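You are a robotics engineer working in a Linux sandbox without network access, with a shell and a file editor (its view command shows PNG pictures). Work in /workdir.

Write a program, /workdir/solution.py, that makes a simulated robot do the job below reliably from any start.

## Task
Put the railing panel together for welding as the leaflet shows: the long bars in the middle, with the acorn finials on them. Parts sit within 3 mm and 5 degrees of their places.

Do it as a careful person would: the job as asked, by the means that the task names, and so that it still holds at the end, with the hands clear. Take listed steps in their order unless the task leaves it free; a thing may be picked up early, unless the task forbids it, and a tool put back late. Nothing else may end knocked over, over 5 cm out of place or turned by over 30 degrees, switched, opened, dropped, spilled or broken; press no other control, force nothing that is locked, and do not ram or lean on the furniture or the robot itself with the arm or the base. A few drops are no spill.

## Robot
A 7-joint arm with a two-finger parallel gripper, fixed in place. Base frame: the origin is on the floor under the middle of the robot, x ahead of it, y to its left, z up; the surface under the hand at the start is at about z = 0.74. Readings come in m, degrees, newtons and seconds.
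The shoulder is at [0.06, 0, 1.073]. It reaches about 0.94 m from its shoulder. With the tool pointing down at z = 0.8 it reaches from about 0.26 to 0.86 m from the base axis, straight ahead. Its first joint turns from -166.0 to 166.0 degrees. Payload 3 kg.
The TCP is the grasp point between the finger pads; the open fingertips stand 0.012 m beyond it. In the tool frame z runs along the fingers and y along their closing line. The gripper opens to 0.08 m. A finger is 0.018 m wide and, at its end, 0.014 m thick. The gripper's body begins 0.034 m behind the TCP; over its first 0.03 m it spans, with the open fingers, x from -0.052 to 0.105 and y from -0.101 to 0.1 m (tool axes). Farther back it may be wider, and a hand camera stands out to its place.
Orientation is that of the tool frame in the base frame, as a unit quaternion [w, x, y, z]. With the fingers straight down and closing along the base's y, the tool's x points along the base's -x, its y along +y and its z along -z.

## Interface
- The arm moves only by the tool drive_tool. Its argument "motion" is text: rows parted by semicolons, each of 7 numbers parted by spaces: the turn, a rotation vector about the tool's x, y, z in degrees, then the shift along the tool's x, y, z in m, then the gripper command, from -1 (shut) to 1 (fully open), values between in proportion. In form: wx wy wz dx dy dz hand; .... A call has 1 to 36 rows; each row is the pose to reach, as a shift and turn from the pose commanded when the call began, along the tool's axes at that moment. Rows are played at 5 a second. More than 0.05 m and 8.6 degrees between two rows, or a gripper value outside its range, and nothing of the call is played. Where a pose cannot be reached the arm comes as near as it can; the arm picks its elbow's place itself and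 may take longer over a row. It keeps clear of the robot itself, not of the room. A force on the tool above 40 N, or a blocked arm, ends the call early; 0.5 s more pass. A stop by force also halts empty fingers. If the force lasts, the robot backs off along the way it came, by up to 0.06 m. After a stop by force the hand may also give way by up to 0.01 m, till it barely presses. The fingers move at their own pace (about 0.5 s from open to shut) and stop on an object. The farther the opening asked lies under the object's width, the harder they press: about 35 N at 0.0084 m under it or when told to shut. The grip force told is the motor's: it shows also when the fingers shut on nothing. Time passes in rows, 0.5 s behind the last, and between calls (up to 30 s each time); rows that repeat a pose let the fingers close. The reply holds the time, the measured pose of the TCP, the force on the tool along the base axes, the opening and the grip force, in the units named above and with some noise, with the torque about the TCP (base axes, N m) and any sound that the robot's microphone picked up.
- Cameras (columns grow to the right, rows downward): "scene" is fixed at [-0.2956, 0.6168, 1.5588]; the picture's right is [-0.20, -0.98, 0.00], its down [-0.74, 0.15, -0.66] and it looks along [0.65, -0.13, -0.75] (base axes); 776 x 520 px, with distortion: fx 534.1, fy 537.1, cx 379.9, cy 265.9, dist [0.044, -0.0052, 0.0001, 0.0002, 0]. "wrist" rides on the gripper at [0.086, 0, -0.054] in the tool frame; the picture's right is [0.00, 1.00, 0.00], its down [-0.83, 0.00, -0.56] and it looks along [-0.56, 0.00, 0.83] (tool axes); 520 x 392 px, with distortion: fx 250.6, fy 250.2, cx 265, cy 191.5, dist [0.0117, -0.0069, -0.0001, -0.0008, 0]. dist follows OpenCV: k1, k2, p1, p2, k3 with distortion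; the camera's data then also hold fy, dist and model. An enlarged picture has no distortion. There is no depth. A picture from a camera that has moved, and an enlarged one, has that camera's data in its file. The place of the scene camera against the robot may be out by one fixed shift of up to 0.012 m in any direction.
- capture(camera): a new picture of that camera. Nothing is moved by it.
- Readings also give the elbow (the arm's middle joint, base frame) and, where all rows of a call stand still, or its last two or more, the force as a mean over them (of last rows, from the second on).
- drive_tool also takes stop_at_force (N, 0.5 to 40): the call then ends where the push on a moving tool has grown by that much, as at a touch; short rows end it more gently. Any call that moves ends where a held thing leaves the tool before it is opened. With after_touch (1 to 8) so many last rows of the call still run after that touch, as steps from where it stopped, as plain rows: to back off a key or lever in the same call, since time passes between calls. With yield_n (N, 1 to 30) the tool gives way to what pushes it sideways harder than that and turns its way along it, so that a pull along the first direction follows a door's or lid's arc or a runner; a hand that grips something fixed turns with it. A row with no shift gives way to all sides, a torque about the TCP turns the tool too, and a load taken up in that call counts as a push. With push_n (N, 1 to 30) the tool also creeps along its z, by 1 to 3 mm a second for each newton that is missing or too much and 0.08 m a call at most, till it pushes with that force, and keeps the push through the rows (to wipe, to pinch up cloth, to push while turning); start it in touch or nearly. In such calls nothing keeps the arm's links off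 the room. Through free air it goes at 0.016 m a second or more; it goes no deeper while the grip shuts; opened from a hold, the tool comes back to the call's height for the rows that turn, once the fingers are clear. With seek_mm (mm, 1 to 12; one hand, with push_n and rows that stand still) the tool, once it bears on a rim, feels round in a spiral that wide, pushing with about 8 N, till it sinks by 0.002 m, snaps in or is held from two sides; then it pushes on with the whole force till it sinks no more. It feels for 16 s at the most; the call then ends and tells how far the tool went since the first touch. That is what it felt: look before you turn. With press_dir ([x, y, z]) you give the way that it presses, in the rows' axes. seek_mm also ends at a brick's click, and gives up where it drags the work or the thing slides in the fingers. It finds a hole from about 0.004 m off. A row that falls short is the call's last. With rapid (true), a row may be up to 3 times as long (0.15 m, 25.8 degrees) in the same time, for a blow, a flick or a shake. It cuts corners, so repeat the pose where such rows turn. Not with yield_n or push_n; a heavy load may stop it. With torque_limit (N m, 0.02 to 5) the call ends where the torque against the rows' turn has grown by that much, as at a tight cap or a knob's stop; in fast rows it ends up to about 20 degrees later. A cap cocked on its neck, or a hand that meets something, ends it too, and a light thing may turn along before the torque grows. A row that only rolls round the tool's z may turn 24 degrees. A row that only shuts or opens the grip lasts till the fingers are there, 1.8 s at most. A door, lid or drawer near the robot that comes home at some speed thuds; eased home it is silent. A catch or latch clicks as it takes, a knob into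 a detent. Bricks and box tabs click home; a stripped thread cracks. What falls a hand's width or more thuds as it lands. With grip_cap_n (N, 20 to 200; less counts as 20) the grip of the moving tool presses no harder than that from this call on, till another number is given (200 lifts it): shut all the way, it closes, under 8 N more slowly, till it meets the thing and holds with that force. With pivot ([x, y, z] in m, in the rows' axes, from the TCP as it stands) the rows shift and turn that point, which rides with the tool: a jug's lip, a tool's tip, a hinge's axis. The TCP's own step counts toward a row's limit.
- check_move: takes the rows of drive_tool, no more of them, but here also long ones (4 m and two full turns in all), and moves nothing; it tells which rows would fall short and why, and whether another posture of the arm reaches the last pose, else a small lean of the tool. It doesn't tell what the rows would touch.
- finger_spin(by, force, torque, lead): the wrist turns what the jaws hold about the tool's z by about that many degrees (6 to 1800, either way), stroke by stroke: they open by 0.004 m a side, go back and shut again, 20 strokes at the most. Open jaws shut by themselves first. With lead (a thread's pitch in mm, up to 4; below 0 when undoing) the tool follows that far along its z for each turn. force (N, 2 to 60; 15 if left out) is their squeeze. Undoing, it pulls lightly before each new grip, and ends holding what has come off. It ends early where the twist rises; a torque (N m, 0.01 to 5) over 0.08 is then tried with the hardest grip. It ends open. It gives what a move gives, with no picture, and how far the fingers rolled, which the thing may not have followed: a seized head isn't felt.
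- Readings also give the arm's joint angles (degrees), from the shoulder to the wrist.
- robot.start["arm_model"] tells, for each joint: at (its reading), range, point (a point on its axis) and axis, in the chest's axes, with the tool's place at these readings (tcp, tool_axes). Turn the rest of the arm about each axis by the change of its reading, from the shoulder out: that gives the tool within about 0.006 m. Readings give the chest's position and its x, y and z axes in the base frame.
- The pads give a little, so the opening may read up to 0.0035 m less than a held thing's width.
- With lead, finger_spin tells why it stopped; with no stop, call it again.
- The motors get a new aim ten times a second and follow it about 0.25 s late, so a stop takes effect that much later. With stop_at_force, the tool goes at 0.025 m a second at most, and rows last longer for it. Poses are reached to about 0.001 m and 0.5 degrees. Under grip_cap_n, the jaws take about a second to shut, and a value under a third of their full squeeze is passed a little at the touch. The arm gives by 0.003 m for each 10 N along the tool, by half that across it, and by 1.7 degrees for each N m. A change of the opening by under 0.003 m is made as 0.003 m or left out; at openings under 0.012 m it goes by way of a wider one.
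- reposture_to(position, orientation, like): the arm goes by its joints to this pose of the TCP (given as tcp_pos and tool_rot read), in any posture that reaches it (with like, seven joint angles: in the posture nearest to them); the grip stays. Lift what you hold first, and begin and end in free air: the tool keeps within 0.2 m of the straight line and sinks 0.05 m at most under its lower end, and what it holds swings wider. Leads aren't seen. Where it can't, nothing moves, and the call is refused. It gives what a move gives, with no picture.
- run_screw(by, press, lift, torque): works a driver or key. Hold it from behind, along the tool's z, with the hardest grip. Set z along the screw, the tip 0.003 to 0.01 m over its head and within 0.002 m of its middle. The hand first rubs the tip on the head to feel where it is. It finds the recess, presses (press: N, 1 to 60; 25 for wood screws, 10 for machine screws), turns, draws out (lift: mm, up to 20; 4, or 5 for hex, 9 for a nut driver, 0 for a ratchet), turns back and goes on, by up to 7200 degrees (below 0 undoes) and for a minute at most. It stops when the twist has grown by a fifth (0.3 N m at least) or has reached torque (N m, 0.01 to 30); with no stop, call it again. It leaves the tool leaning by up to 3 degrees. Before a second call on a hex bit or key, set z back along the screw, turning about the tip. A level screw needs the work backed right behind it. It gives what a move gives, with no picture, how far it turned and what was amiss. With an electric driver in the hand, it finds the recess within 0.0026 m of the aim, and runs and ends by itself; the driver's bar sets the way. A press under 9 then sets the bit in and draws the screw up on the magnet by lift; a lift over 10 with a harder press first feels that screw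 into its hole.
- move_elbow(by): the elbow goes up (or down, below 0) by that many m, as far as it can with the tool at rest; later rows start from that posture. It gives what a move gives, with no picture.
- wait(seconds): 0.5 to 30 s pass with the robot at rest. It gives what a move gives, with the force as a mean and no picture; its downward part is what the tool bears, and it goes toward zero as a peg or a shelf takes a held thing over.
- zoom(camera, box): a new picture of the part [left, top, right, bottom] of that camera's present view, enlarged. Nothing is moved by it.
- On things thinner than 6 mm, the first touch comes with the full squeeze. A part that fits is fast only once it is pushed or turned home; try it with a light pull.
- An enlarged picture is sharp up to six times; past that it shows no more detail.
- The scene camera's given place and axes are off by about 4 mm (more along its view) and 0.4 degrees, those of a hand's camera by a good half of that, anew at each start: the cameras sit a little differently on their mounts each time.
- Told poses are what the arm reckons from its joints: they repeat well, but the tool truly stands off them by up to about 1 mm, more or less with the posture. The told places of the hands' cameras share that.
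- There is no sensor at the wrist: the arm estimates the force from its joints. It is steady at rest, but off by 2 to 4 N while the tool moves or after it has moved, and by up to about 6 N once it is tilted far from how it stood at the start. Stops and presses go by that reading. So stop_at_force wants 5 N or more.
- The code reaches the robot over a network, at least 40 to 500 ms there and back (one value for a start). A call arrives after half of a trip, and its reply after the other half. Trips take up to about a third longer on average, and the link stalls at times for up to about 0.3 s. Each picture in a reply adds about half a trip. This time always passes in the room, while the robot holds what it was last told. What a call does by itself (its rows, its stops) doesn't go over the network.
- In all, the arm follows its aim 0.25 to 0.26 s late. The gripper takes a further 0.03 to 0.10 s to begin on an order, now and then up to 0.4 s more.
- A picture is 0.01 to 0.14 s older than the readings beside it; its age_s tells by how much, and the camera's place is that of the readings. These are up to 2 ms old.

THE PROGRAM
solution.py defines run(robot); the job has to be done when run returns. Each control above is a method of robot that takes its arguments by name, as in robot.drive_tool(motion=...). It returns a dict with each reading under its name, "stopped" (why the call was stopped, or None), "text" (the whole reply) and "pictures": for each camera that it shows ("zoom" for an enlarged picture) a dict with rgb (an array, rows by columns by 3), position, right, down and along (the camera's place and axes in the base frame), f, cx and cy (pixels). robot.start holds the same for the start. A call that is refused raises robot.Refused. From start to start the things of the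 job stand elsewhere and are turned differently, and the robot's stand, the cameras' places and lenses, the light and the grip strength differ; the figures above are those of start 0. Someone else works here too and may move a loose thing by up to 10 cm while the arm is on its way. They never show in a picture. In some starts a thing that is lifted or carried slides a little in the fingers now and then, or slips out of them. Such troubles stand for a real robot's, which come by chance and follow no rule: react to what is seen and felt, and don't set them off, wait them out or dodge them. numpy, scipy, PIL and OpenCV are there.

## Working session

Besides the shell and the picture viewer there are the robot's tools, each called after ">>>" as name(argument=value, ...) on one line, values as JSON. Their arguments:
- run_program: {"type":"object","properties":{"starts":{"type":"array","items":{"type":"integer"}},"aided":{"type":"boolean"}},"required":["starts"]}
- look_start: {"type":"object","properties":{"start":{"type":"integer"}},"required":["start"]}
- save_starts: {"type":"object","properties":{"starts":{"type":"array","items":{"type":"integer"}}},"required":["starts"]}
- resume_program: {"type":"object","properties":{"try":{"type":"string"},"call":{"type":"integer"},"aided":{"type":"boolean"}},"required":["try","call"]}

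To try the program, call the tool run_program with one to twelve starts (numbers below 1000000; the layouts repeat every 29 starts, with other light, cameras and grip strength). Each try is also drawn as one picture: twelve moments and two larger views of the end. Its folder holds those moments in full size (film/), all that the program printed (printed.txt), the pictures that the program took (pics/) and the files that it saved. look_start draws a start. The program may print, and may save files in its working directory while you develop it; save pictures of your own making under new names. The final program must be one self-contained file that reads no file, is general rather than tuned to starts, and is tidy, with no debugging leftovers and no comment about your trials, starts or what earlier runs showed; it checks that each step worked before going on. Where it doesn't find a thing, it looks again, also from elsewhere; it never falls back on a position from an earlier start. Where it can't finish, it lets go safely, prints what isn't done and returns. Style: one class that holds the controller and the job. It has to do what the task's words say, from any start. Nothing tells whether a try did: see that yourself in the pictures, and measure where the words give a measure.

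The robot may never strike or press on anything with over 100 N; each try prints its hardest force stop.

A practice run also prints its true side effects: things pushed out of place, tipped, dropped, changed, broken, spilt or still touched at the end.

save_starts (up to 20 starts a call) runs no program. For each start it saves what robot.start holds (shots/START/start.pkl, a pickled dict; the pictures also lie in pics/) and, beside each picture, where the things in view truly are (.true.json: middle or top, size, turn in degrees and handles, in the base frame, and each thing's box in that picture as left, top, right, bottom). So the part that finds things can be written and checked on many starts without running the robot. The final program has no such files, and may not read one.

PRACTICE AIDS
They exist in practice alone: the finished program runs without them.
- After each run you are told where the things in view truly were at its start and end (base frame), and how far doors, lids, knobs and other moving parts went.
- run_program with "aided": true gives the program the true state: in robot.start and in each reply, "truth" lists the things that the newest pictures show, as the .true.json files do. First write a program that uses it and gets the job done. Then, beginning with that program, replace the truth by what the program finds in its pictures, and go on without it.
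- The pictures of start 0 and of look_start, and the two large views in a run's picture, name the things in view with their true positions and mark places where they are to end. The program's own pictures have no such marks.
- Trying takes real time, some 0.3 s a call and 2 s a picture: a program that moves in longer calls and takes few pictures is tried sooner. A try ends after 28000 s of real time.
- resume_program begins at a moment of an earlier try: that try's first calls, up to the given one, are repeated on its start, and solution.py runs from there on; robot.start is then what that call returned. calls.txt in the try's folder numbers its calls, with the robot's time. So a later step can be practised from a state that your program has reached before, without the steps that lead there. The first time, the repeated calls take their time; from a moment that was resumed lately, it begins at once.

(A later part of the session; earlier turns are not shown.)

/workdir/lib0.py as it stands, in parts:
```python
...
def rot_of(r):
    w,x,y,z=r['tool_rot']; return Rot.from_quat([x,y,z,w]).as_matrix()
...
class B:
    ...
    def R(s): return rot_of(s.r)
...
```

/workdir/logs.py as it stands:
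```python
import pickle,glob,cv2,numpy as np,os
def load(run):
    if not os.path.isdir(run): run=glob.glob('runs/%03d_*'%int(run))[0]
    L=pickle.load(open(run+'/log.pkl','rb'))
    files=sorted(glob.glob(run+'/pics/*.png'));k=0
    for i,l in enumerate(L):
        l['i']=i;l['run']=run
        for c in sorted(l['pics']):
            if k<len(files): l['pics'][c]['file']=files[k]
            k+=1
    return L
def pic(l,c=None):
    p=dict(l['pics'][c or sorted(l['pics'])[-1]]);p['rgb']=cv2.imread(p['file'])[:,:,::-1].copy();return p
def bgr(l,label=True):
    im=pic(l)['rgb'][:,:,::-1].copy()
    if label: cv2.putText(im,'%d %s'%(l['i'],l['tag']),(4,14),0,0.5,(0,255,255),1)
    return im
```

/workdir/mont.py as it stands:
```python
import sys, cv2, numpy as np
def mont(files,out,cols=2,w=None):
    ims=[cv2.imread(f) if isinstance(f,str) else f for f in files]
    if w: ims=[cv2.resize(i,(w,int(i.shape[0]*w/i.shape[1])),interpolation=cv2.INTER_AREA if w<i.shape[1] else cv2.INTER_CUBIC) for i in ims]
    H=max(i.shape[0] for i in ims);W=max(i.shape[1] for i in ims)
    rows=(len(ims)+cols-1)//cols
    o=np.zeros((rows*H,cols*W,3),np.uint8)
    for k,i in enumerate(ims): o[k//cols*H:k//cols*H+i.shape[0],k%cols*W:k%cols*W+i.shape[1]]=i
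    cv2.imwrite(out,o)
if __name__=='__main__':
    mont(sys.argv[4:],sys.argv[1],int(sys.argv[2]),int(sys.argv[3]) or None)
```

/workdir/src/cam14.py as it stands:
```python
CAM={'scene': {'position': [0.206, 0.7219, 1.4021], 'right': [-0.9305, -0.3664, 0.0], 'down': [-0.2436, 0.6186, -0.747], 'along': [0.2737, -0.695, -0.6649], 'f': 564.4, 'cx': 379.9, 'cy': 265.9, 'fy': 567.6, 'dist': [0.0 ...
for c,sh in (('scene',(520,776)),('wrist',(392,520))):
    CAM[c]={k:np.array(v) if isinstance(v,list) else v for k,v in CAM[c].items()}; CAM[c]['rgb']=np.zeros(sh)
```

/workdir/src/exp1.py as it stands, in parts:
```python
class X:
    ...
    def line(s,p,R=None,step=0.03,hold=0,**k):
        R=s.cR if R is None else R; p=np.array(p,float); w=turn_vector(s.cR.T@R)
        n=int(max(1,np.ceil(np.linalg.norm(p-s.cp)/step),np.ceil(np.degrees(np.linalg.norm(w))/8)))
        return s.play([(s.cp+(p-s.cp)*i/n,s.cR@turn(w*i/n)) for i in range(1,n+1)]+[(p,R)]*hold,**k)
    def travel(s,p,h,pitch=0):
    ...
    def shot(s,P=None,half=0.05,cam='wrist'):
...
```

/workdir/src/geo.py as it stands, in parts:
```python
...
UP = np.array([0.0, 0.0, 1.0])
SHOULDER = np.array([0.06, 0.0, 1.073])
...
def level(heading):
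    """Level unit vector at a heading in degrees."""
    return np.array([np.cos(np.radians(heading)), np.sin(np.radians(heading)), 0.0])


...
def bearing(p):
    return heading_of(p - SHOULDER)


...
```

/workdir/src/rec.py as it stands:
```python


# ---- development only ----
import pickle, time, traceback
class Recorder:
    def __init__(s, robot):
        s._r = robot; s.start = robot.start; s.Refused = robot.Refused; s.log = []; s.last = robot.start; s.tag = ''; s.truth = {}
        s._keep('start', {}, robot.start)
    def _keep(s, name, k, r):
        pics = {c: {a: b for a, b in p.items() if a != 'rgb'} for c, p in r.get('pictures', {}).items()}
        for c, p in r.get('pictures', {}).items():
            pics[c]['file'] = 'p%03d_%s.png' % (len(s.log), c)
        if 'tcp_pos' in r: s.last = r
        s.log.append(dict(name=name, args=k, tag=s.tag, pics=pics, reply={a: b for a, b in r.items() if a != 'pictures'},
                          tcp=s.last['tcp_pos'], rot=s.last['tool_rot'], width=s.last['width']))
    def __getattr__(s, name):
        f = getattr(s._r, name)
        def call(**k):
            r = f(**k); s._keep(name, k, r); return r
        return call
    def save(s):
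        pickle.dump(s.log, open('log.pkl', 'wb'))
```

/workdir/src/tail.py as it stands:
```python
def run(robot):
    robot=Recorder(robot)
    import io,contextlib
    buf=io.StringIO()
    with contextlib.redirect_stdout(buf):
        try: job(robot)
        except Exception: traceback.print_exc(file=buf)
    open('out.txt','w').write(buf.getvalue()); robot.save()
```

View /workdir/v/a.png

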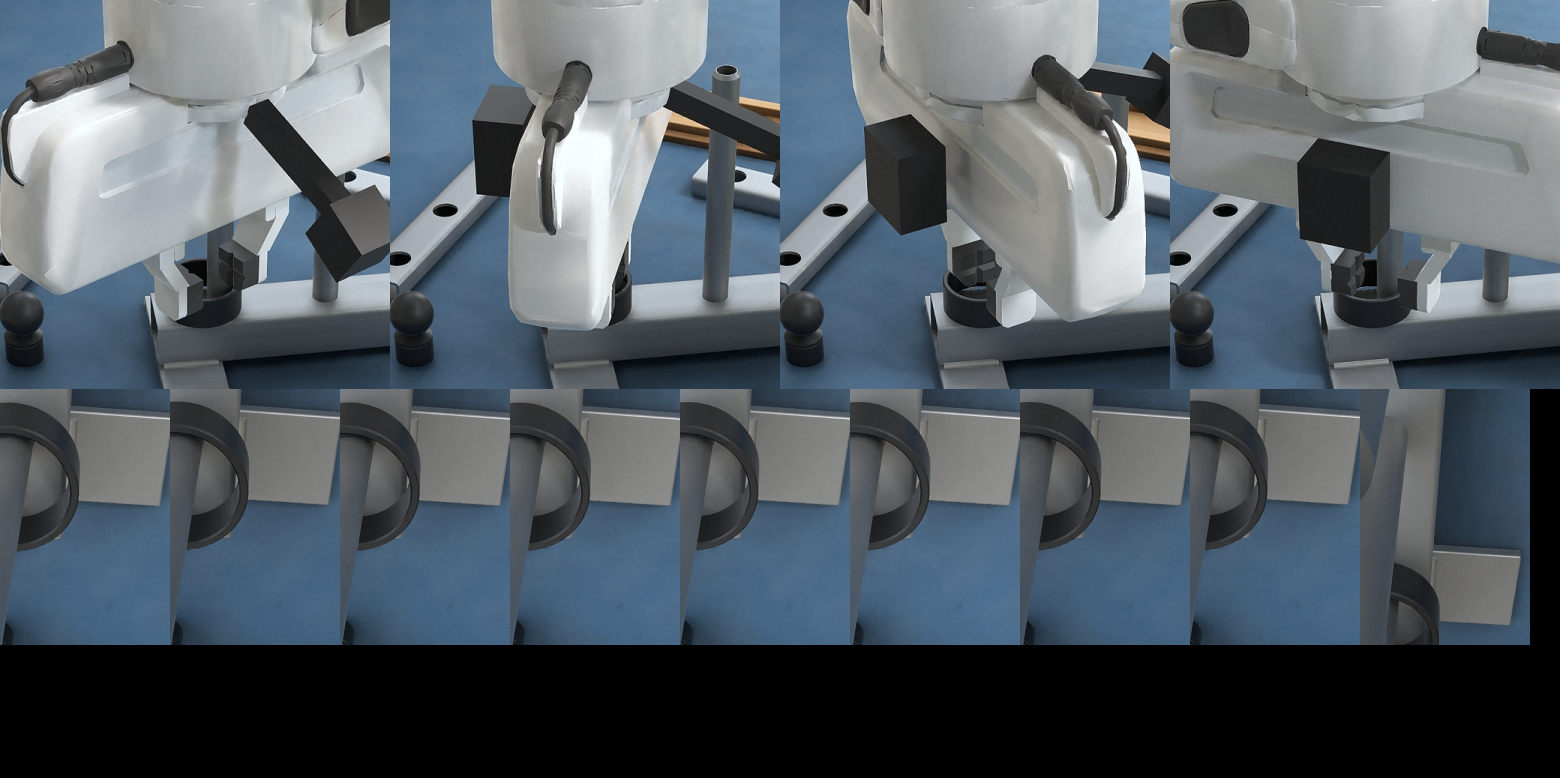

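```bash
cd /workdir; ls runs/006_start14; head -5 runs/006_start14/calls.txt; wc -l runs/006_start14/calls.txt; cat runs/006_start14/printed.txt | head -5; head -8 runs/006_start14/out.txt | cut -c1-200; python3 -c "
from logs import *
L=load(6);print(L[0]['reply']['text']);L=load(4);print(L[138]['reply']['text'])"; sed -n 136,140p runs/004_start14/calls.txt
```

```text
calls.txt
film
film.png
log.pkl
out.txt
pics
printed.txt
solution.py
1 1.2 s drive_tool
2 4.7 s drive_tool
3 4.8 s capture
4 7.2 s drive_tool
5 7.4 s capture
223 runs/006_start14/calls.txt
  1  [ 0.584  -0.5081  0.9998] e [-1.   0.9 -0.2] [-0.02  0.23 -0.36] F [-0.5, 0.4, -0.4] w 0.0505 0.0 q3 -100.9  
  2  [ 0.5831 -0.5081  0.7953] e [-1.9  0.9  0.3] [-0.02  0.23 -0.13] F [-1.5, 0.3, -0.3] w 0.0505 0.1 q3 -111.1  
  3  [ 0.5831 -0.5082  0.7955] e [-1.9  0.8  0.5] [-0.02  0.23 -0.13] F [-1.4, 0.2, -0.3] w 0.0196 31.1 q3 -111.1  
  4  [ 0.5841 -0.5076  1.02  ] e [-0.9  1.4  0. ] [-0.03  0.34 -0.13] F [-0.5, -0.8, -3.2] w 0.0196 31.3 q3 -100.3  
  5  [ 0.4961 -0.104   1.0209] e [-0.   1.   0.9] [ 0.08  0.14 -0.39] F [0.9, 0.6, -1.5] w 0.0196 31.4 q3 -72.2  
  6  [ 0.4958 -0.1044  0.9303] e [-0.3  0.6  0.3] [-0.07  0.22 -0.03] F [-0.7, 0.1, -2.0] w 0.0046 30.5 q3 -84.8  
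  7  [ 0.4966 -0.1044  0.9223] e [ 0.5  0.6 51.3] [ 0.04  0.25 -0.03] F [-1.8, 0.1, -1.8] w 0.0045 30.6 q3 -86.1 stopped in row 3: the force on the tool changed by as much as was asked; the commanded 
  8  [ 0.4966 -0.1044  0.9225] e [0.  0.  0.2] [0. 0. 0.] F [-1.8, 0.2, -1.0] w 0.0255 0.1 q3 -86.1  
time_s: 226.2
tcp_pos: [0.7619, 0.0642, 0.9771]
tool_rot: [0.002, 0.977, -0.213, -0.001]
ft_force: [0.0, -0.6, -1.1]
torque: [0.13, 0.12, 0.04]
width: 0.0505
finger_force: 0.1
joint angles: [136.0, -73.6, -92.4, 80.8, -73.4, 90.5, -118.9]
elbow: [0.3362, -0.152, 1.1591]
joints allow a turn about the tool's z of: [250.0, -90.0]
chest position: [-0.0001, -0.0, 1.0731]
chest axes: [[1.0, 0.0, -0.0001], [0.0, 1.0, 0.0], [0.0001, 0.0, 1.0]]
stops so far: 4, the hardest at 40 N
time_s: 226.6
tcp_pos: [0.4408, -0.1417, 1.0011]
tool_rot: [0.001, -0.292, 0.956, 0.0]
ft_force: [1.0, 0.4, -1.1]
torque: [0.09, 0.16, -0.34]
width: 0.0499
finger_force: 0.1
joint angles: [99.2, 36.2, -120.7, 148.0, 36.7, 58.4, -82.5]
elbow: [0.1059, 0.1618, 1.353]
joints allow a turn about the tool's z of: [220.0, -140.0]
chest position: [-0.0002, -0.0001, 1.0731]
chest axes: [[1.0, 0.0, 0.0], [0.0, 1.0, 0.0001], [0.0, -0.0001, 1.0]]
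136 224.0 s zoom
137 225.1 s drive_tool
138 226.6 s drive_tool
139 226.8 s zoom
140 227.0 s zoom
```

View /workdir/runs/006_start14/film.png

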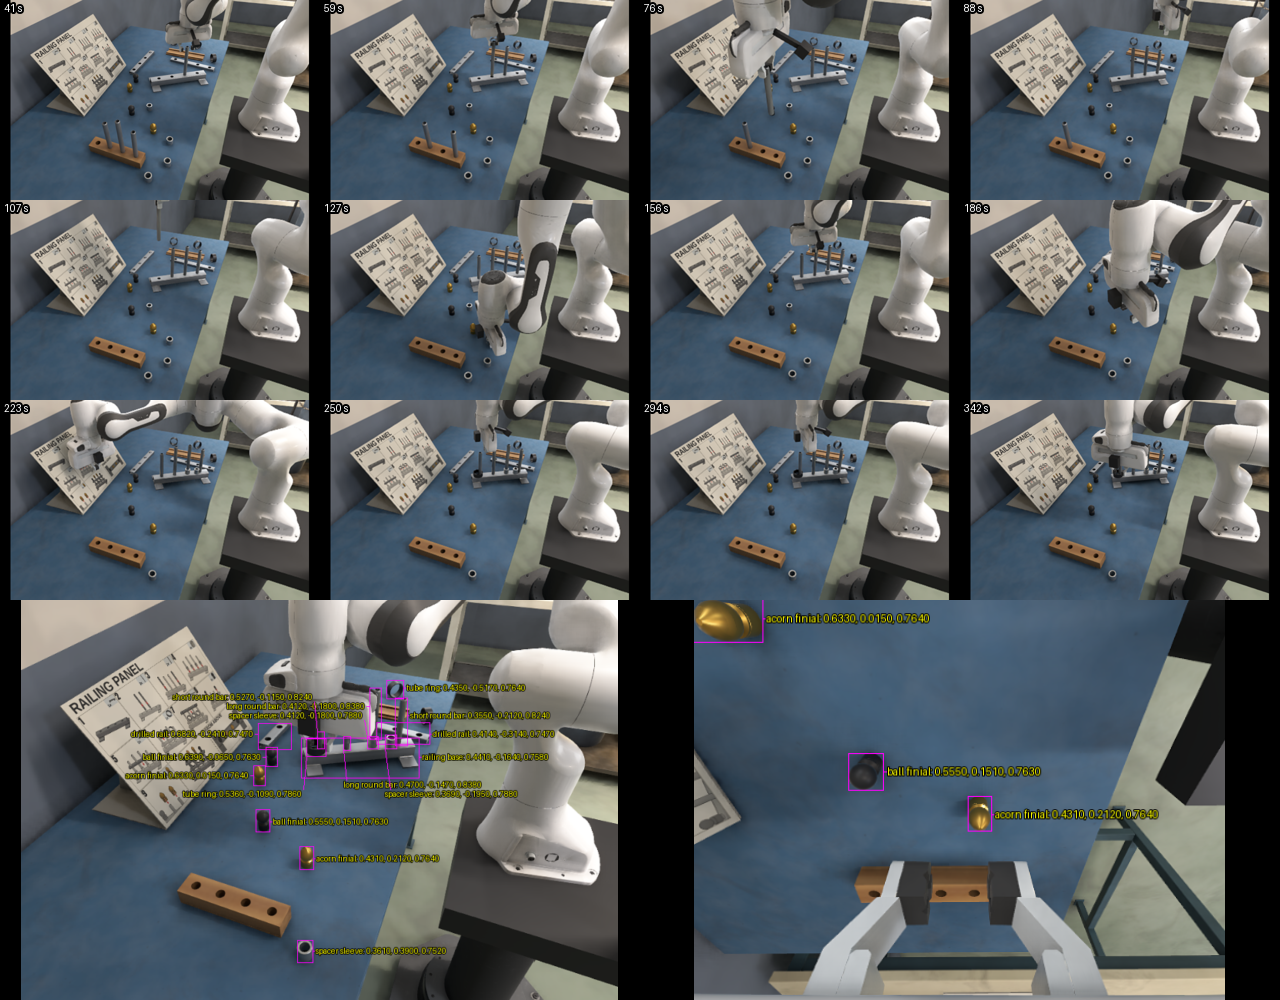

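```bash
cd /workdir; cat > ov.py <<'E'
import pickle,numpy as np,cv2,itertools,sys
from logs import *
from lib0 import rot_of
from mont import mont
L=[l for l in load(6) if 'zoom' in l['pics']][-4:]
sh=np.array(eval(sys.argv[1]))
BX=[((-.018,.018),(-.1,.1),(-.05,-.034)),((-.052,-.028),(-.016,.016),(-.085,-.0445)),((.066,.105),(-.014,.014),(-.078,-.038)),((-.009,.009),(.012,.026),(-.009,.012)),((-.009,.009),(-.026,-.012),(-.009,.012)),((-.01,.01),(.026,.038),(-.034,-.02))]
ims=[]
for l in (L[0],L[1],L[3]):
    c=pic(l);R=rot_of({'tool_rot':l['rot']});p=np.array(l['tcp'])+sh;im=cv2.resize(c['rgb'][:,:,::-1],None,fx=1.3,fy=1.3)
    for b in BX:
        C=np.array(list(itertools.product(*b)));d=C@R.T+p-c['position'];z=d@c['along']
        uv=np.c_[c['cx']+c['f']*(d@c['right'])/z,c['cy']+c['f']*(d@c['down'])/z]*1.3
        for m in range(8):
            for k in(1,2,4):
                if not m&k: cv2.line(im,tuple(uv[m].astype(int)),tuple(uv[m|k].astype(int)),(0,255,0),1,cv2.LINE_AA)
    ims.append(im[100:,300:900])
mont(ims,'v/a.png',3)
print(c['right'],c['down'],c['f'],np.linalg.norm(p-c['position']))
E
python3 ov.py "[0,0,0]"
```

```text
[-0.9305 -0.3664  0.    ] [-0.2436  0.6186 -0.747 ] 2345.2 0.806871117341549
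```

View /workdir/v/a.png

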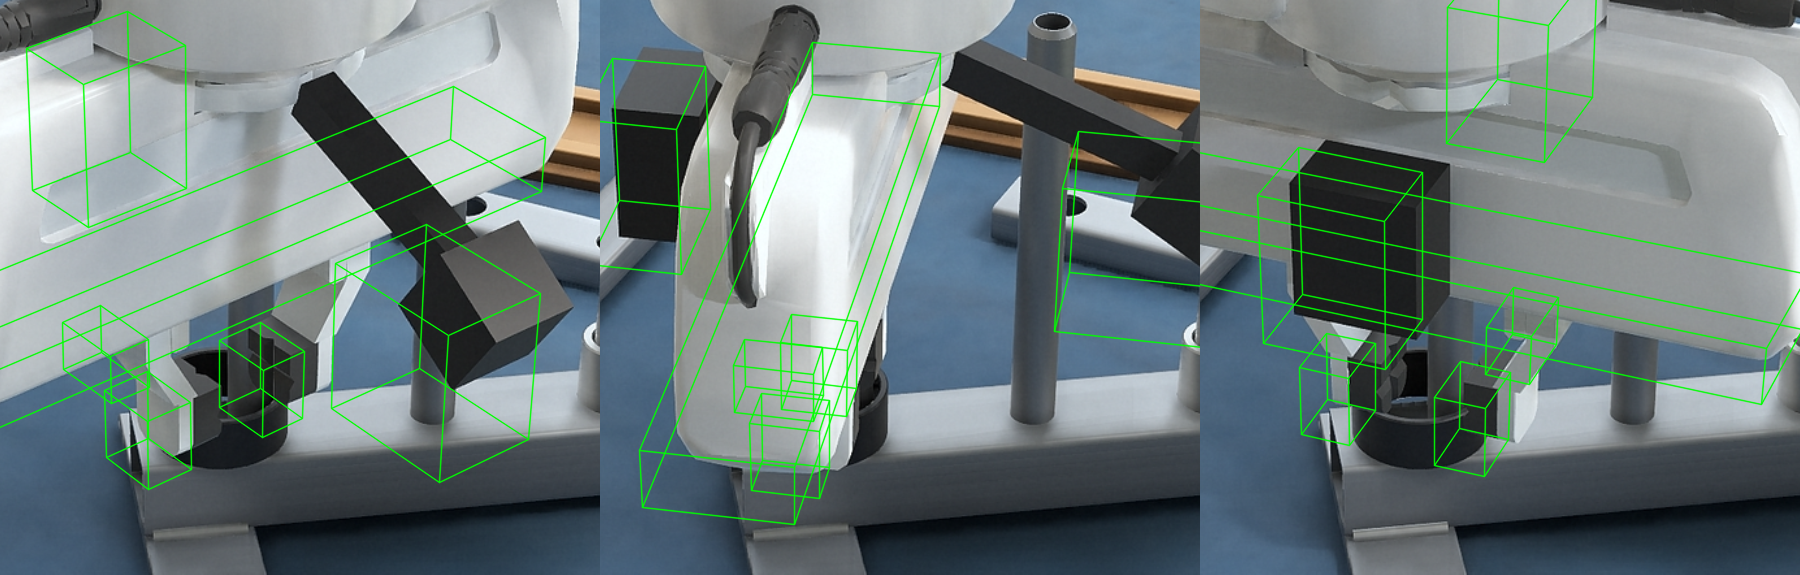

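```bash
cd /workdir; cat > src/exp2.py <<'E'
def job(robot):
    s=X(robot); s.things=list(robot.start['truth'])
    def full():
        r=robot.zoom(camera='wrist',box=[0,0,520,392])
        for t in r.get('truth',[]):
            s.things=[o for o in s.things if o['name']!=t['name'] or np.linalg.norm(np.subtract(o['centre'],t['centre']))>0.005]+[t]
    b=[t for t in s.things if 'base' in t['name']][0]; bc=np.array(b['centre']);bc[2]=0
    bar=np.mean([t['centre'] for t in s.things if 'bar' in t['name']],0)
    mid=bearing(bar)
    robot.tag='survey'
    s.line([*s.cp[:2],1.08])
    for a in np.arange(mid-110,mid+30,22):
        p=SHOULDER+level(a)*0.58;p[2]=1.07
        s.travel(p,a+270,22); full()
    robot.tag='rack'
    a=bearing(bar); p=bar.copy(); p[2]=1.05
    if np.hypot(*(p-SHOULDER)[:2])>0.7: p=SHOULDER+level(a)*0.7;p[2]=1.05
    s.travel(p,a+270,0); full()
    robot.tag='calib'; a=bearing(bc)
    for rel,pitch,z in((330,0,.96),(255,0,.96),(180,0,.96),(105,0,.96),(105,30,.96),(270,30,.96)):
        s.travel(bc+UP*z,a+rel,pitch); s.shot(bc+UP*0.776,0.11)
E
cat src/geo.py src/rec.py src/cam14.py src/exp1.py src/exp2.py src/tail.py > solution.py
```

```text
(no output)
```

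>>> run_program(starts=[0,1,3,6,7,9,10,13], aided=true)

```text
start 0: the program ran to its end; ended at 49 s after 30 calls; force stops 0; side effects: none; picture: runs/007_start0/film.png
truly, at the start (base frame, m): railing base middle [0.476, 0.409, 0.758], turned 144.0 degrees; short round bar middle [0.198, 0.629, 0.82], turned -45.0 degrees; spacer sleeve middle [0.432, 0.716, 0.752], turned -168.0 degrees; ball finial middle [0.484, 0.634, 0.763], turned 21.0 degrees; long round bar middle [0.304, 0.735, 0.834], turned -45.0 degrees; spacer sleeve middle [0.277, 0.551, 0.752], turned 169.0 degrees; acorn finial middle [0.276, 0.792, 0.764], turned 149.0 degrees; long round bar middle [0.233, 0.665, 0.834], turned -45.0 degrees; spacer sleeve middle [0.073, 0.576, 0.752], turned 3.0 degrees; acorn finial middle [0.517, 0.681, 0.764], turned -102.0 degrees; short round bar middle [0.269, 0.7, 0.82], turned -45.0 degrees; spacer sleeve middle [0.216, 0.534, 0.752], turned -44.0 degrees; ball finial middle [0.342, 0.63, 0.763], turned -150.0 degrees; drilled rail middle [0.748, 0.39, 0.747], turned 143.0 degrees; drilled rail middle [0.7, 0.191, 0.747], turned 45.0 degrees; tube ring middle [0.647, 0.234, 0.764], turned -82.0 degrees
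truly, at the end (base frame, m): railing base middle [0.476, 0.409, 0.758], turned 144.0 degrees; short round bar middle [0.198, 0.629, 0.82], turned -45.0 degrees; spacer sleeve middle [0.432, 0.716, 0.752], turned -168.0 degrees; ball finial middle [0.484, 0.634, 0.763], turned 21.0 degrees; long round bar middle [0.304, 0.735, 0.834], turned -45.0 degrees; spacer sleeve middle [0.277, 0.551, 0.752], turned 169.0 degrees; acorn finial middle [0.276, 0.792, 0.764], turned 149.0 degrees; long round bar middle [0.233, 0.665, 0.834], turned -45.0 degrees; spacer sleeve middle [0.073, 0.576, 0.752], turned 3.0 degrees; acorn finial middle [0.517, 0.681, 0.764], turned -102.0 degrees; short round bar middle [0.269, 0.7, 0.82], turned -45.0 degrees; spacer sleeve middle [0.216, 0.534, 0.752], turned -44.0 degrees; ball finial middle [0.342, 0.63, 0.763], turned -150.0 degrees; drilled rail middle [0.748, 0.39, 0.747], turned 143.0 degrees; drilled rail middle [0.7, 0.191, 0.747], turned 45.0 degrees; tube ring middle [0.647, 0.234, 0.764], turned -82.0 degrees

start 1: the program ran to its end; ended at 51 s after 31 calls; force stops 0; side effects: none; picture: runs/007_start1/film.png
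truly, at the start (base frame, m): railing base middle [0.456, 0.342, 0.758], turned -180.0 degrees; short round bar middle [0.198, 0.559, 0.82], turned -45.0 degrees; spacer sleeve middle [0.285, 0.503, 0.752], turned -130.0 degrees; ball finial middle [0.433, 0.678, 0.763], turned -44.0 degrees; long round bar middle [0.304, 0.665, 0.834], turned -45.0 degrees; spacer sleeve middle [0.426, 0.59, 0.752], turned 13.0 degrees; acorn finial middle [0.627, 0.459, 0.764], turned -5.0 degrees; long round bar middle [0.233, 0.594, 0.834], turned -45.0 degrees; spacer sleeve middle [0.264, 0.429, 0.752], turned 12.0 degrees; acorn finial middle [0.484, 0.616, 0.764], turned 27.0 degrees; short round bar middle [0.269, 0.629, 0.82], turned -45.0 degrees; spacer sleeve middle [0.183, 0.441, 0.752], turned -163.0 degrees; ball finial middle [0.317, 0.814, 0.763], turned 160.0 degrees; drilled rail middle [0.642, 0.184, 0.747], turned -124.0 degrees; drilled rail middle [0.835, 0.221, 0.747], turned -152.0 degrees; tube ring middle [0.579, 0.026, 0.764], turned -52.0 degrees
truly, at the end (base frame, m): railing base middle [0.456, 0.342, 0.758], turned -180.0 degrees; short round bar middle [0.198, 0.559, 0.82], turned -45.0 degrees; spacer sleeve middle [0.285, 0.503, 0.752], turned -130.0 degrees; ball finial middle [0.433, 0.678, 0.763], turned -44.0 degrees; spacer sleeve middle [0.426, 0.59, 0.752], turned 13.0 degrees; acorn finial middle [0.627, 0.459, 0.764], turned -5.0 degrees; long round bar middle [0.233, 0.594, 0.834], turned -45.0 degrees; spacer sleeve middle [0.264, 0.429, 0.752], turned 12.0 degrees; acorn finial middle [0.484, 0.616, 0.764], turned 27.0 degrees; spacer sleeve middle [0.183, 0.441, 0.752], turned -163.0 degrees; ball finial middle [0.317, 0.814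, 0.763], turned 160.0 degrees; drilled rail middle [0.642, 0.184, 0.747], turned -124.0 degrees; drilled rail middle [0.835, 0.221, 0.747], turned -152.0 degrees; tube ring middle [0.579, 0.026, 0.764], turned -52.0 degrees; tube ring middle [0.668, 0.054, 0.764], turned 59.0 degrees; tube ring middle [0.711, 0.35, 0.764], turned 58.0 degrees

start 3: the program ran to its end; ended at 47 s after 30 calls; force stops 0; side effects: none; picture: runs/007_start3/film.png
truly, at the start (base frame, m): railing base middle [0.504, 0.33, 0.758], turned -45.0 degrees; short round bar middle [0.233, 0.594, 0.82], turned -45.0 degrees; spacer sleeve middle [0.396, 0.558, 0.752], turned 42.0 degrees; ball finial middle [0.512, 0.577, 0.763], turned 24.0 degrees; long round bar middle [0.339, 0.7, 0.834], turned -45.0 degrees; spacer sleeve middle [0.178, 0.483, 0.752], turned 57.0 degrees; acorn finial middle [0.441, 0.518, 0.764], turned -139.0 degrees; long round bar middle [0.269, 0.629, 0.834], turned -45.0 degrees; spacer sleeve middle [0.567, 0.495, 0.752], turned 31.0 degrees; acorn finial middle [0.322, 0.521, 0.764], turned -26.0 degrees; short round bar middle [0.304, 0.665, 0.82], turned -45.0 degrees; spacer sleeve middle [0.456, 0.229, 0.752], turned 144.0 degrees; ball finial middle [0.371, 0.74, 0.763], turned -179.0 degrees; drilled rail middle [0.694, 0.334, 0.747], turned -29.0 degrees; drilled rail middle [0.72, 0.133, 0.747], turned 46.0 degrees; tube ring middle [0.479, 0.174, 0.764], turned 114.0 degrees
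truly, at the end (base frame, m): railing base middle [0.504, 0.33, 0.758], turned -45.0 degrees; short round bar middle [0.233, 0.594, 0.82], turned -45.0 degrees; spacer sleeve middle [0.396, 0.558, 0.752], turned 42.0 degrees; ball finial middle [0.512, 0.577, 0.763], turned 24.0 degrees; long round bar middle [0.339, 0.7, 0.834], turned -45.0 degrees; spacer sleeve middle [0.178, 0.483, 0.752], turned 57.0 degrees; acorn finial middle [0.441, 0.518, 0.764], turned -139.0 degrees; long round bar middle [0.269, 0.629, 0.834], turned -45.0 degrees; spacer sleeve middle [0.567, 0.495, 0.752], turned 31.0 degrees; acorn finial middle [0.322, 0.521, 0.764], turned -26.0 degrees; short round bar middle [0.304, 0.665, 0.82], turned -45.0 degrees; spacer sleeve middle [0.456, 0.229, 0.752], turned 144.0 degrees; ball finial middle [0.371, 0.74, 0.763], turned -179.0 degrees; drilled rail middle [0.694, 0.334, 0.747], turned -29.0 degrees; drilled rail middle [0.72, 0.133, 0.747], turned 46.0 degrees; tube ring middle [0.479, 0.174, 0.764], turned 114.0 degrees

start 6: the program ran to its end; ended at 59 s after 31 calls; force stops 0; side effects: none; picture: runs/007_start6/film.png
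truly, at the start (base frame, m): railing base middle [0.513, 0.298, 0.758], turned 142.0 degrees; short round bar middle [0.163, 0.594, 0.82], turned -45.0 degrees; spacer sleeve middle [0.387, 0.492, 0.752], turned -116.0 degrees; ball finial middle [0.308, 0.773, 0.763], turned -2.0 degrees; long round bar middle [0.269, 0.7, 0.834], turned -45.0 degrees; spacer sleeve middle [0.22, 0.747, 0.752], turned 155.0 degrees; acorn finial middle [0.522, 0.496, 0.764], turned 62.0 degrees; long round bar middle [0.198, 0.629, 0.834], turned -45.0 degrees; spacer sleeve middle [0.156, 0.513, 0.752], turned 161.0 degrees; acorn finial middle [0.358, 0.567, 0.764], turned 0.0 degrees; short round bar middle [0.233, 0.665, 0.82], turned -45.0 degrees; spacer sleeve middle [0.162, 0.448, 0.752], turned -129.0 degrees; ball finial middle [0.254, 0.551, 0.763], turned -61.0 degrees; drilled rail middle [0.349, 0.258, 0.747], turned -54.0 degrees; drilled rail middle [0.718, 0.195, 0.747], turned 37.0 degrees; tube ring middle [0.877, 0.231, 0.764], turned -139.0 degrees
truly, at the end (base frame, m): railing base middle [0.513, 0.298, 0.758], turned 142.0 degrees; short round bar middle [0.163, 0.594, 0.82], turned -45.0 degrees; spacer sleeve middle [0.387, 0.492, 0.752], turned -116.0 degrees; ball finial middle [0.308, 0.773, 0.763], turned -2.0 degrees; long round bar middle [0.269, 0.7, 0.834], turned -45.0 degrees; spacer sleeve middle [0.22, 0.747, 0.752], turned 155.0 degrees; acorn finial middle [0.522, 0.496, 0.764], turned 62.0 degrees; long round bar middle [0.198, 0.629, 0.834], turned -45.0 degrees; spacer sleeve middle [0.156, 0.513, 0.752], turned 161.0 degrees; acorn finial middle [0.358, 0.567, 0.764], turned 0.0 degrees; short round bar middle [0.233, 0.665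, 0.82], turned -45.0 degrees; spacer sleeve middle [0.162, 0.448, 0.752], turned -129.0 degrees; ball finial middle [0.254, 0.551, 0.763], turned -61.0 degrees; drilled rail middle [0.349, 0.258, 0.747], turned -54.0 degrees; drilled rail middle [0.718, 0.195, 0.747], turned 37.0 degrees; tube ring middle [0.877, 0.231, 0.764], turned -139.0 degrees

start 7: the program ran to its end; ended at 57 s after 31 calls; force stops 0; side effects: none; picture: runs/007_start7/film.png
truly, at the start (base frame, m): railing base middle [0.489, 0.164, 0.758], turned -136.0 degrees; short round bar middle [0.198, 0.488, 0.82], turned -45.0 degrees; spacer sleeve middle [0.334, 0.196, 0.752], turned 159.0 degrees; ball finial middle [0.44, 0.515, 0.763], turned -168.0 degrees; long round bar middle [0.304, 0.594, 0.834], turned -45.0 degrees; spacer sleeve middle [0.23, 0.61, 0.752], turned 167.0 degrees; acorn finial middle [0.652, 0.346, 0.764], turned 69.0 degrees; long round bar middle [0.233, 0.523, 0.834], turned -45.0 degrees; spacer sleeve middle [0.328, 0.447, 0.752], turned -131.0 degrees; acorn finial middle [0.53, 0.4, 0.764], turned -120.0 degrees; short round bar middle [0.269, 0.559, 0.82], turned -45.0 degrees; spacer sleeve middle [0.274, 0.406, 0.752], turned -174.0 degrees; ball finial middle [0.633, 0.436, 0.763], turned 160.0 degrees; drilled rail middle [0.612, 0.136, 0.747], turned 44.0 degrees; drilled rail middle [0.69, 0.107, 0.747], turned -126.0 degrees; tube ring middle [0.656, -0.007, 0.764], turned -60.0 degrees
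truly, at the end (base frame, m): railing base middle [0.489, 0.164, 0.758], turned -136.0 degrees; spacer sleeve middle [0.334, 0.196, 0.752], turned 159.0 degrees; acorn finial middle [0.652, 0.346, 0.764], turned 69.0 degrees; acorn finial middle [0.53, 0.4, 0.764], turned -120.0 degrees; ball finial middle [0.633, 0.436, 0.763], turned 160.0 degrees; drilled rail middle [0.612, 0.136, 0.747], turned 44.0 degrees; drilled rail middle [0.69, 0.107, 0.747], turned -126.0 degrees; tube ring middle [0.656, -0.007, 0.764], turned -60.0 degrees; tube ring middle [0.888, -0.066, 0.764], turned 122.0 degrees; tube ring middle [0.852, 0.181, 0.764], turned -41.0 degrees

start 9: the program ran to its end; ended at 49 s after 30 calls; force stops 0; side effects: none; picture: runs/007_start9/film.png
truly, at the start (base frame, m): railing base middle [0.496, -0.129, 0.758], turned -160.0 degrees; short round bar middle [0.485, 0.255, 0.82], turned -90.0 degrees; spacer sleeve middle [0.634, 0.192, 0.752], turned 179.0 degrees; ball finial middle [0.55, 0.296, 0.763], turned -62.0 degrees; long round bar middle [0.635, 0.255, 0.834], turned -90.0 degrees; spacer sleeve middle [0.55, 0.141, 0.752], turned -29.0 degrees; acorn finial middle [0.692, 0.113, 0.764], turned -15.0 degrees; long round bar middle [0.535, 0.255, 0.834], turned -90.0 degrees; spacer sleeve middle [0.387, 0.09, 0.752], turned 147.0 degrees; acorn finial middle [0.563, 0.065, 0.764], turned -110.0 degrees; short round bar middle [0.585, 0.255, 0.82], turned -90.0 degrees; spacer sleeve middle [0.419, 0.157, 0.752], turned 116.0 degrees; ball finial middle [0.748, 0.163, 0.763], turned 30.0 degrees; drilled rail middle [0.597, -0.319, 0.747], turned 180.0 degrees; drilled rail middle [0.456, -0.412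, 0.747], turned 2.0 degrees; tube ring middle [0.665, -0.637, 0.764], turned 53.0 degrees
truly, at the end (base frame, m): railing base middle [0.496, -0.129, 0.758], turned -160.0 degrees; short round bar middle [0.485, 0.255, 0.82], turned -90.0 degrees; spacer sleeve middle [0.634, 0.192, 0.752], turned 179.0 degrees; ball finial middle [0.55, 0.296, 0.763], turned -62.0 degrees; long round bar middle [0.635, 0.255, 0.834], turned -90.0 degrees; spacer sleeve middle [0.55, 0.141, 0.752], turned -29.0 degrees; acorn finial middle [0.692, 0.113, 0.764], turned -15.0 degrees; long round bar middle [0.535, 0.255, 0.834], turned -90.0 degrees; spacer sleeve middle [0.387, 0.09, 0.752], turned 147.0 degrees; acorn finial middle [0.563, 0.065, 0.764], turned -110.0 degrees; short round bar middle [0.585, 0.255, 0.82], turned -90.0 degrees; spacer sleeve middle [0.419, 0.157, 0.752], turned 116.0 degrees; ball finial middle [0.748, 0.163, 0.763], turned 30.0 degrees; drilled rail middle [0.597, -0.319, 0.747], turned 180.0 degrees; drilled rail middle [0.456, -0.412, 0.747], turned 2.0 degrees; tube ring middle [0.43, -0.291, 0.764], turned 7.0 degrees

start 10: the program ran to its end; ended at 43 s after 30 calls; force stops 0; side effects: none; picture: runs/007_start10/film.png
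truly, at the start (base frame, m): railing base middle [0.455, 0.326, 0.758], turned -133.0 degrees; short round bar middle [0.092, 0.665, 0.82], turned -45.0 degrees; spacer sleeve middle [0.002, 0.567, 0.752], turned -87.0 degrees; ball finial middle [0.497, 0.523, 0.763], turned 146.0 degrees; long round bar middle [0.198, 0.771, 0.834], turned -45.0 degrees; spacer sleeve middle [0.168, 0.54, 0.752], turned 146.0 degrees; acorn finial middle [0.344, 0.677, 0.764], turned -151.0 degrees; long round bar middle [0.127, 0.7, 0.834], turned -45.0 degrees; spacer sleeve middle [0.217, 0.513, 0.752], turned -102.0 degrees; acorn finial middle [0.238, 0.701, 0.764], turned -70.0 degrees; short round bar middle [0.162, 0.735, 0.82], turned -45.0 degrees; spacer sleeve middle [0.103, 0.563, 0.752], turned -151.0 degrees; ball finial middle [0.386, 0.602, 0.763], turned 71.0 degrees; drilled rail middle [0.627, 0.306, 0.747], turned 40.0 degrees; drilled rail middle [0.855, 0.209, 0.747], turned 67.0 degrees; tube ring middle [0.457, 0.144, 0.764], turned 28.0 degrees
truly, at the end (base frame, m): railing base middle [0.455, 0.326, 0.758], turned -133.0 degrees; short round bar middle [0.092, 0.665, 0.82], turned -45.0 degrees; spacer sleeve middle [0.002, 0.567, 0.752], turned -87.0 degrees; ball finial middle [0.497, 0.523, 0.763], turned 146.0 degrees; long round bar middle [0.198, 0.771, 0.834], turned -45.0 degrees; spacer sleeve middle [0.168, 0.54, 0.752], turned 146.0 degrees; acorn finial middle [0.344, 0.677, 0.764], turned -151.0 degrees; long round bar middle [0.127, 0.7, 0.834], turned -45.0 degrees; spacer sleeve middle [0.217, 0.513, 0.752], turned -102.0 degrees; acorn finial middle [0.238, 0.701, 0.764], turned -70.0 degrees; short round bar middle [0.162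, 0.735, 0.82], turned -45.0 degrees; spacer sleeve middle [0.103, 0.563, 0.752], turned -151.0 degrees; ball finial middle [0.386, 0.602, 0.763], turned 71.0 degrees; drilled rail middle [0.627, 0.306, 0.747], turned 40.0 degrees; drilled rail middle [0.855, 0.209, 0.747], turned 67.0 degrees; tube ring middle [0.457, 0.144, 0.764], turned 28.0 degrees

start 13: the program ran to its end; ended at 40 s after 30 calls; force stops 0; side effects: none; picture: runs/007_start13/film.png
truly, at the start (base frame, m): railing base middle [0.284, -0.351, 0.758], turned 49.0 degrees; short round bar middle [0.559, -0.057, 0.82], turned -135.0 degrees; spacer sleeve middle [0.409, -0.132, 0.752], turned 84.0 degrees; ball finial middle [0.622, -0.351, 0.763], turned 138.0 degrees; long round bar middle [0.665, -0.163, 0.834], turned -135.0 degrees; spacer sleeve middle [0.313, -0.138, 0.752], turned -146.0 degrees; acorn finial middle [0.741, -0.114, 0.764], turned -18.0 degrees; long round bar middle [0.594, -0.092, 0.834], turned -135.0 degrees; spacer sleeve middle [0.14, -0.283, 0.752], turned -63.0 degrees; acorn finial middle [0.575, -0.185, 0.764], turned 146.0 degrees; short round bar middle [0.629, -0.127, 0.82], turned -135.0 degrees; spacer sleeve middle [0.588, -0.001, 0.752], turned -4.0 degrees; ball finial middle [0.503, -0.232, 0.763], turned 111.0 degrees; drilled rail middle [0.42, -0.477, 0.747], turned -108.0 degrees; drilled rail middle [0.114, -0.565, 0.747], turned -44.0 degrees; tube ring middle [0.155, -0.738, 0.764], turned 178.0 degrees
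truly, at the end (base frame, m): railing base middle [0.284, -0.351, 0.758], turned 49.0 degrees; short round bar middle [0.559, -0.057, 0.82], turned -135.0 degrees; spacer sleeve middle [0.409, -0.132, 0.752], turned 84.0 degrees; ball finial middle [0.622, -0.351, 0.763], turned 138.0 degrees; long round bar middle [0.665, -0.163, 0.834], turned -135.0 degrees; spacer sleeve middle [0.313, -0.138, 0.752], turned -146.0 degrees; acorn finial middle [0.741, -0.114, 0.764], turned -18.0 degrees; long round bar middle [0.594, -0.092, 0.834], turned -135.0 degrees; spacer sleeve middle [0.14, -0.283, 0.752], turned -63.0 degrees; acorn finial middle [0.575, -0.185, 0.764], turned 146.0 degrees; short round bar middle [0.629, -0.127, 0.82], turned -135.0 degrees; spacer sleeve middle [0.588, -0.001, 0.752], turned -4.0 degrees; ball finial middle [0.503, -0.232, 0.763], turned 111.0 degrees; drilled rail middle [0.42, -0.477, 0.747], turned -108.0 degrees; drilled rail middle [0.114, -0.565, 0.747], turned -44.0 degrees; tube ring middle [0.01, -0.421, 0.764], turned 11.0 degrees
```

```bash
cd /workdir; ls -l --time-style=full-iso runs/*/log.pkl; grep -l Trace runs/*/out.txt
```

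```text
-rw-r--r-- 1 agent agent 13996706 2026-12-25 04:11:36.971628900 +0000 runs/003_start0/log.pkl
-rw-r--r-- 1 agent agent   869773 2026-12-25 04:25:37.367659616 +0000 runs/004_start14/log.pkl
-rw-r--r-- 1 agent agent   144760 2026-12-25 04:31:41.071191956 +0000 runs/005_start14/log.pkl
-rw-r--r-- 1 agent agent   315156 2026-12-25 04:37:44.528355312 +0000 runs/006_start14/log.pkl
-rw-r--r-- 1 agent agent   109612 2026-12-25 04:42:36.104157693 +0000 runs/007_start0/log.pkl
-rw-r--r-- 1 agent agent   113603 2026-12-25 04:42:18.261307806 +0000 runs/007_start1/log.pkl
-rw-r--r-- 1 agent agent   109363 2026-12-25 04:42:12.693186828 +0000 runs/007_start10/log.pkl
-rw-r--r-- 1 agent agent   109652 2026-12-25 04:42:33.288196041 +0000 runs/007_start13/log.pkl
-rw-r--r-- 1 agent agent   109344 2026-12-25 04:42:34.258744333 +0000 runs/007_start3/log.pkl
-rw-r--r-- 1 agent agent   113712 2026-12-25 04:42:42.441217225 +0000 runs/007_start6/log.pkl
-rw-r--r-- 1 agent agent   113667 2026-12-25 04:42:22.116947926 +0000 runs/007_start7/log.pkl
-rw-r--r-- 1 agent agent   109561 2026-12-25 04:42:15.760456565 +0000 runs/007_start9/log.pkl
runs/005_start14/out.txt
```

```bash
cd /workdir; python3 - <<'E'
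from logs import *; from mont import mont
ims=[]
for s in (0,1,3,6,7,9,10,13):
    L=load(f'runs/007_start{s}');Z=[l for l in L[1:] if l['pics']]
    ims+=[bgr(Z[i]) for i in (2,3,4,7)]
mont(ims[:16],'v/a.png',4,400);mont(ims[16:],'v/b.png',4,400)
print(Z[0]['pics'])
E
```

```text
{'zoom': {'position': array([-0.2916, -0.4652,  1.1525]), 'right': array([5.186e-01, 8.550e-01, 4.000e-04]), 'down': array([ 0.8358, -0.507 ,  0.2107]), 'along': array([ 0.1803, -0.1089, -0.9776]), 'f': 249.6, 'cx': 264.2, 'cy': 191.0, 'age_s': 0.108, 'file': 'runs/007_start13/pics/004_zoom.png'}}
```

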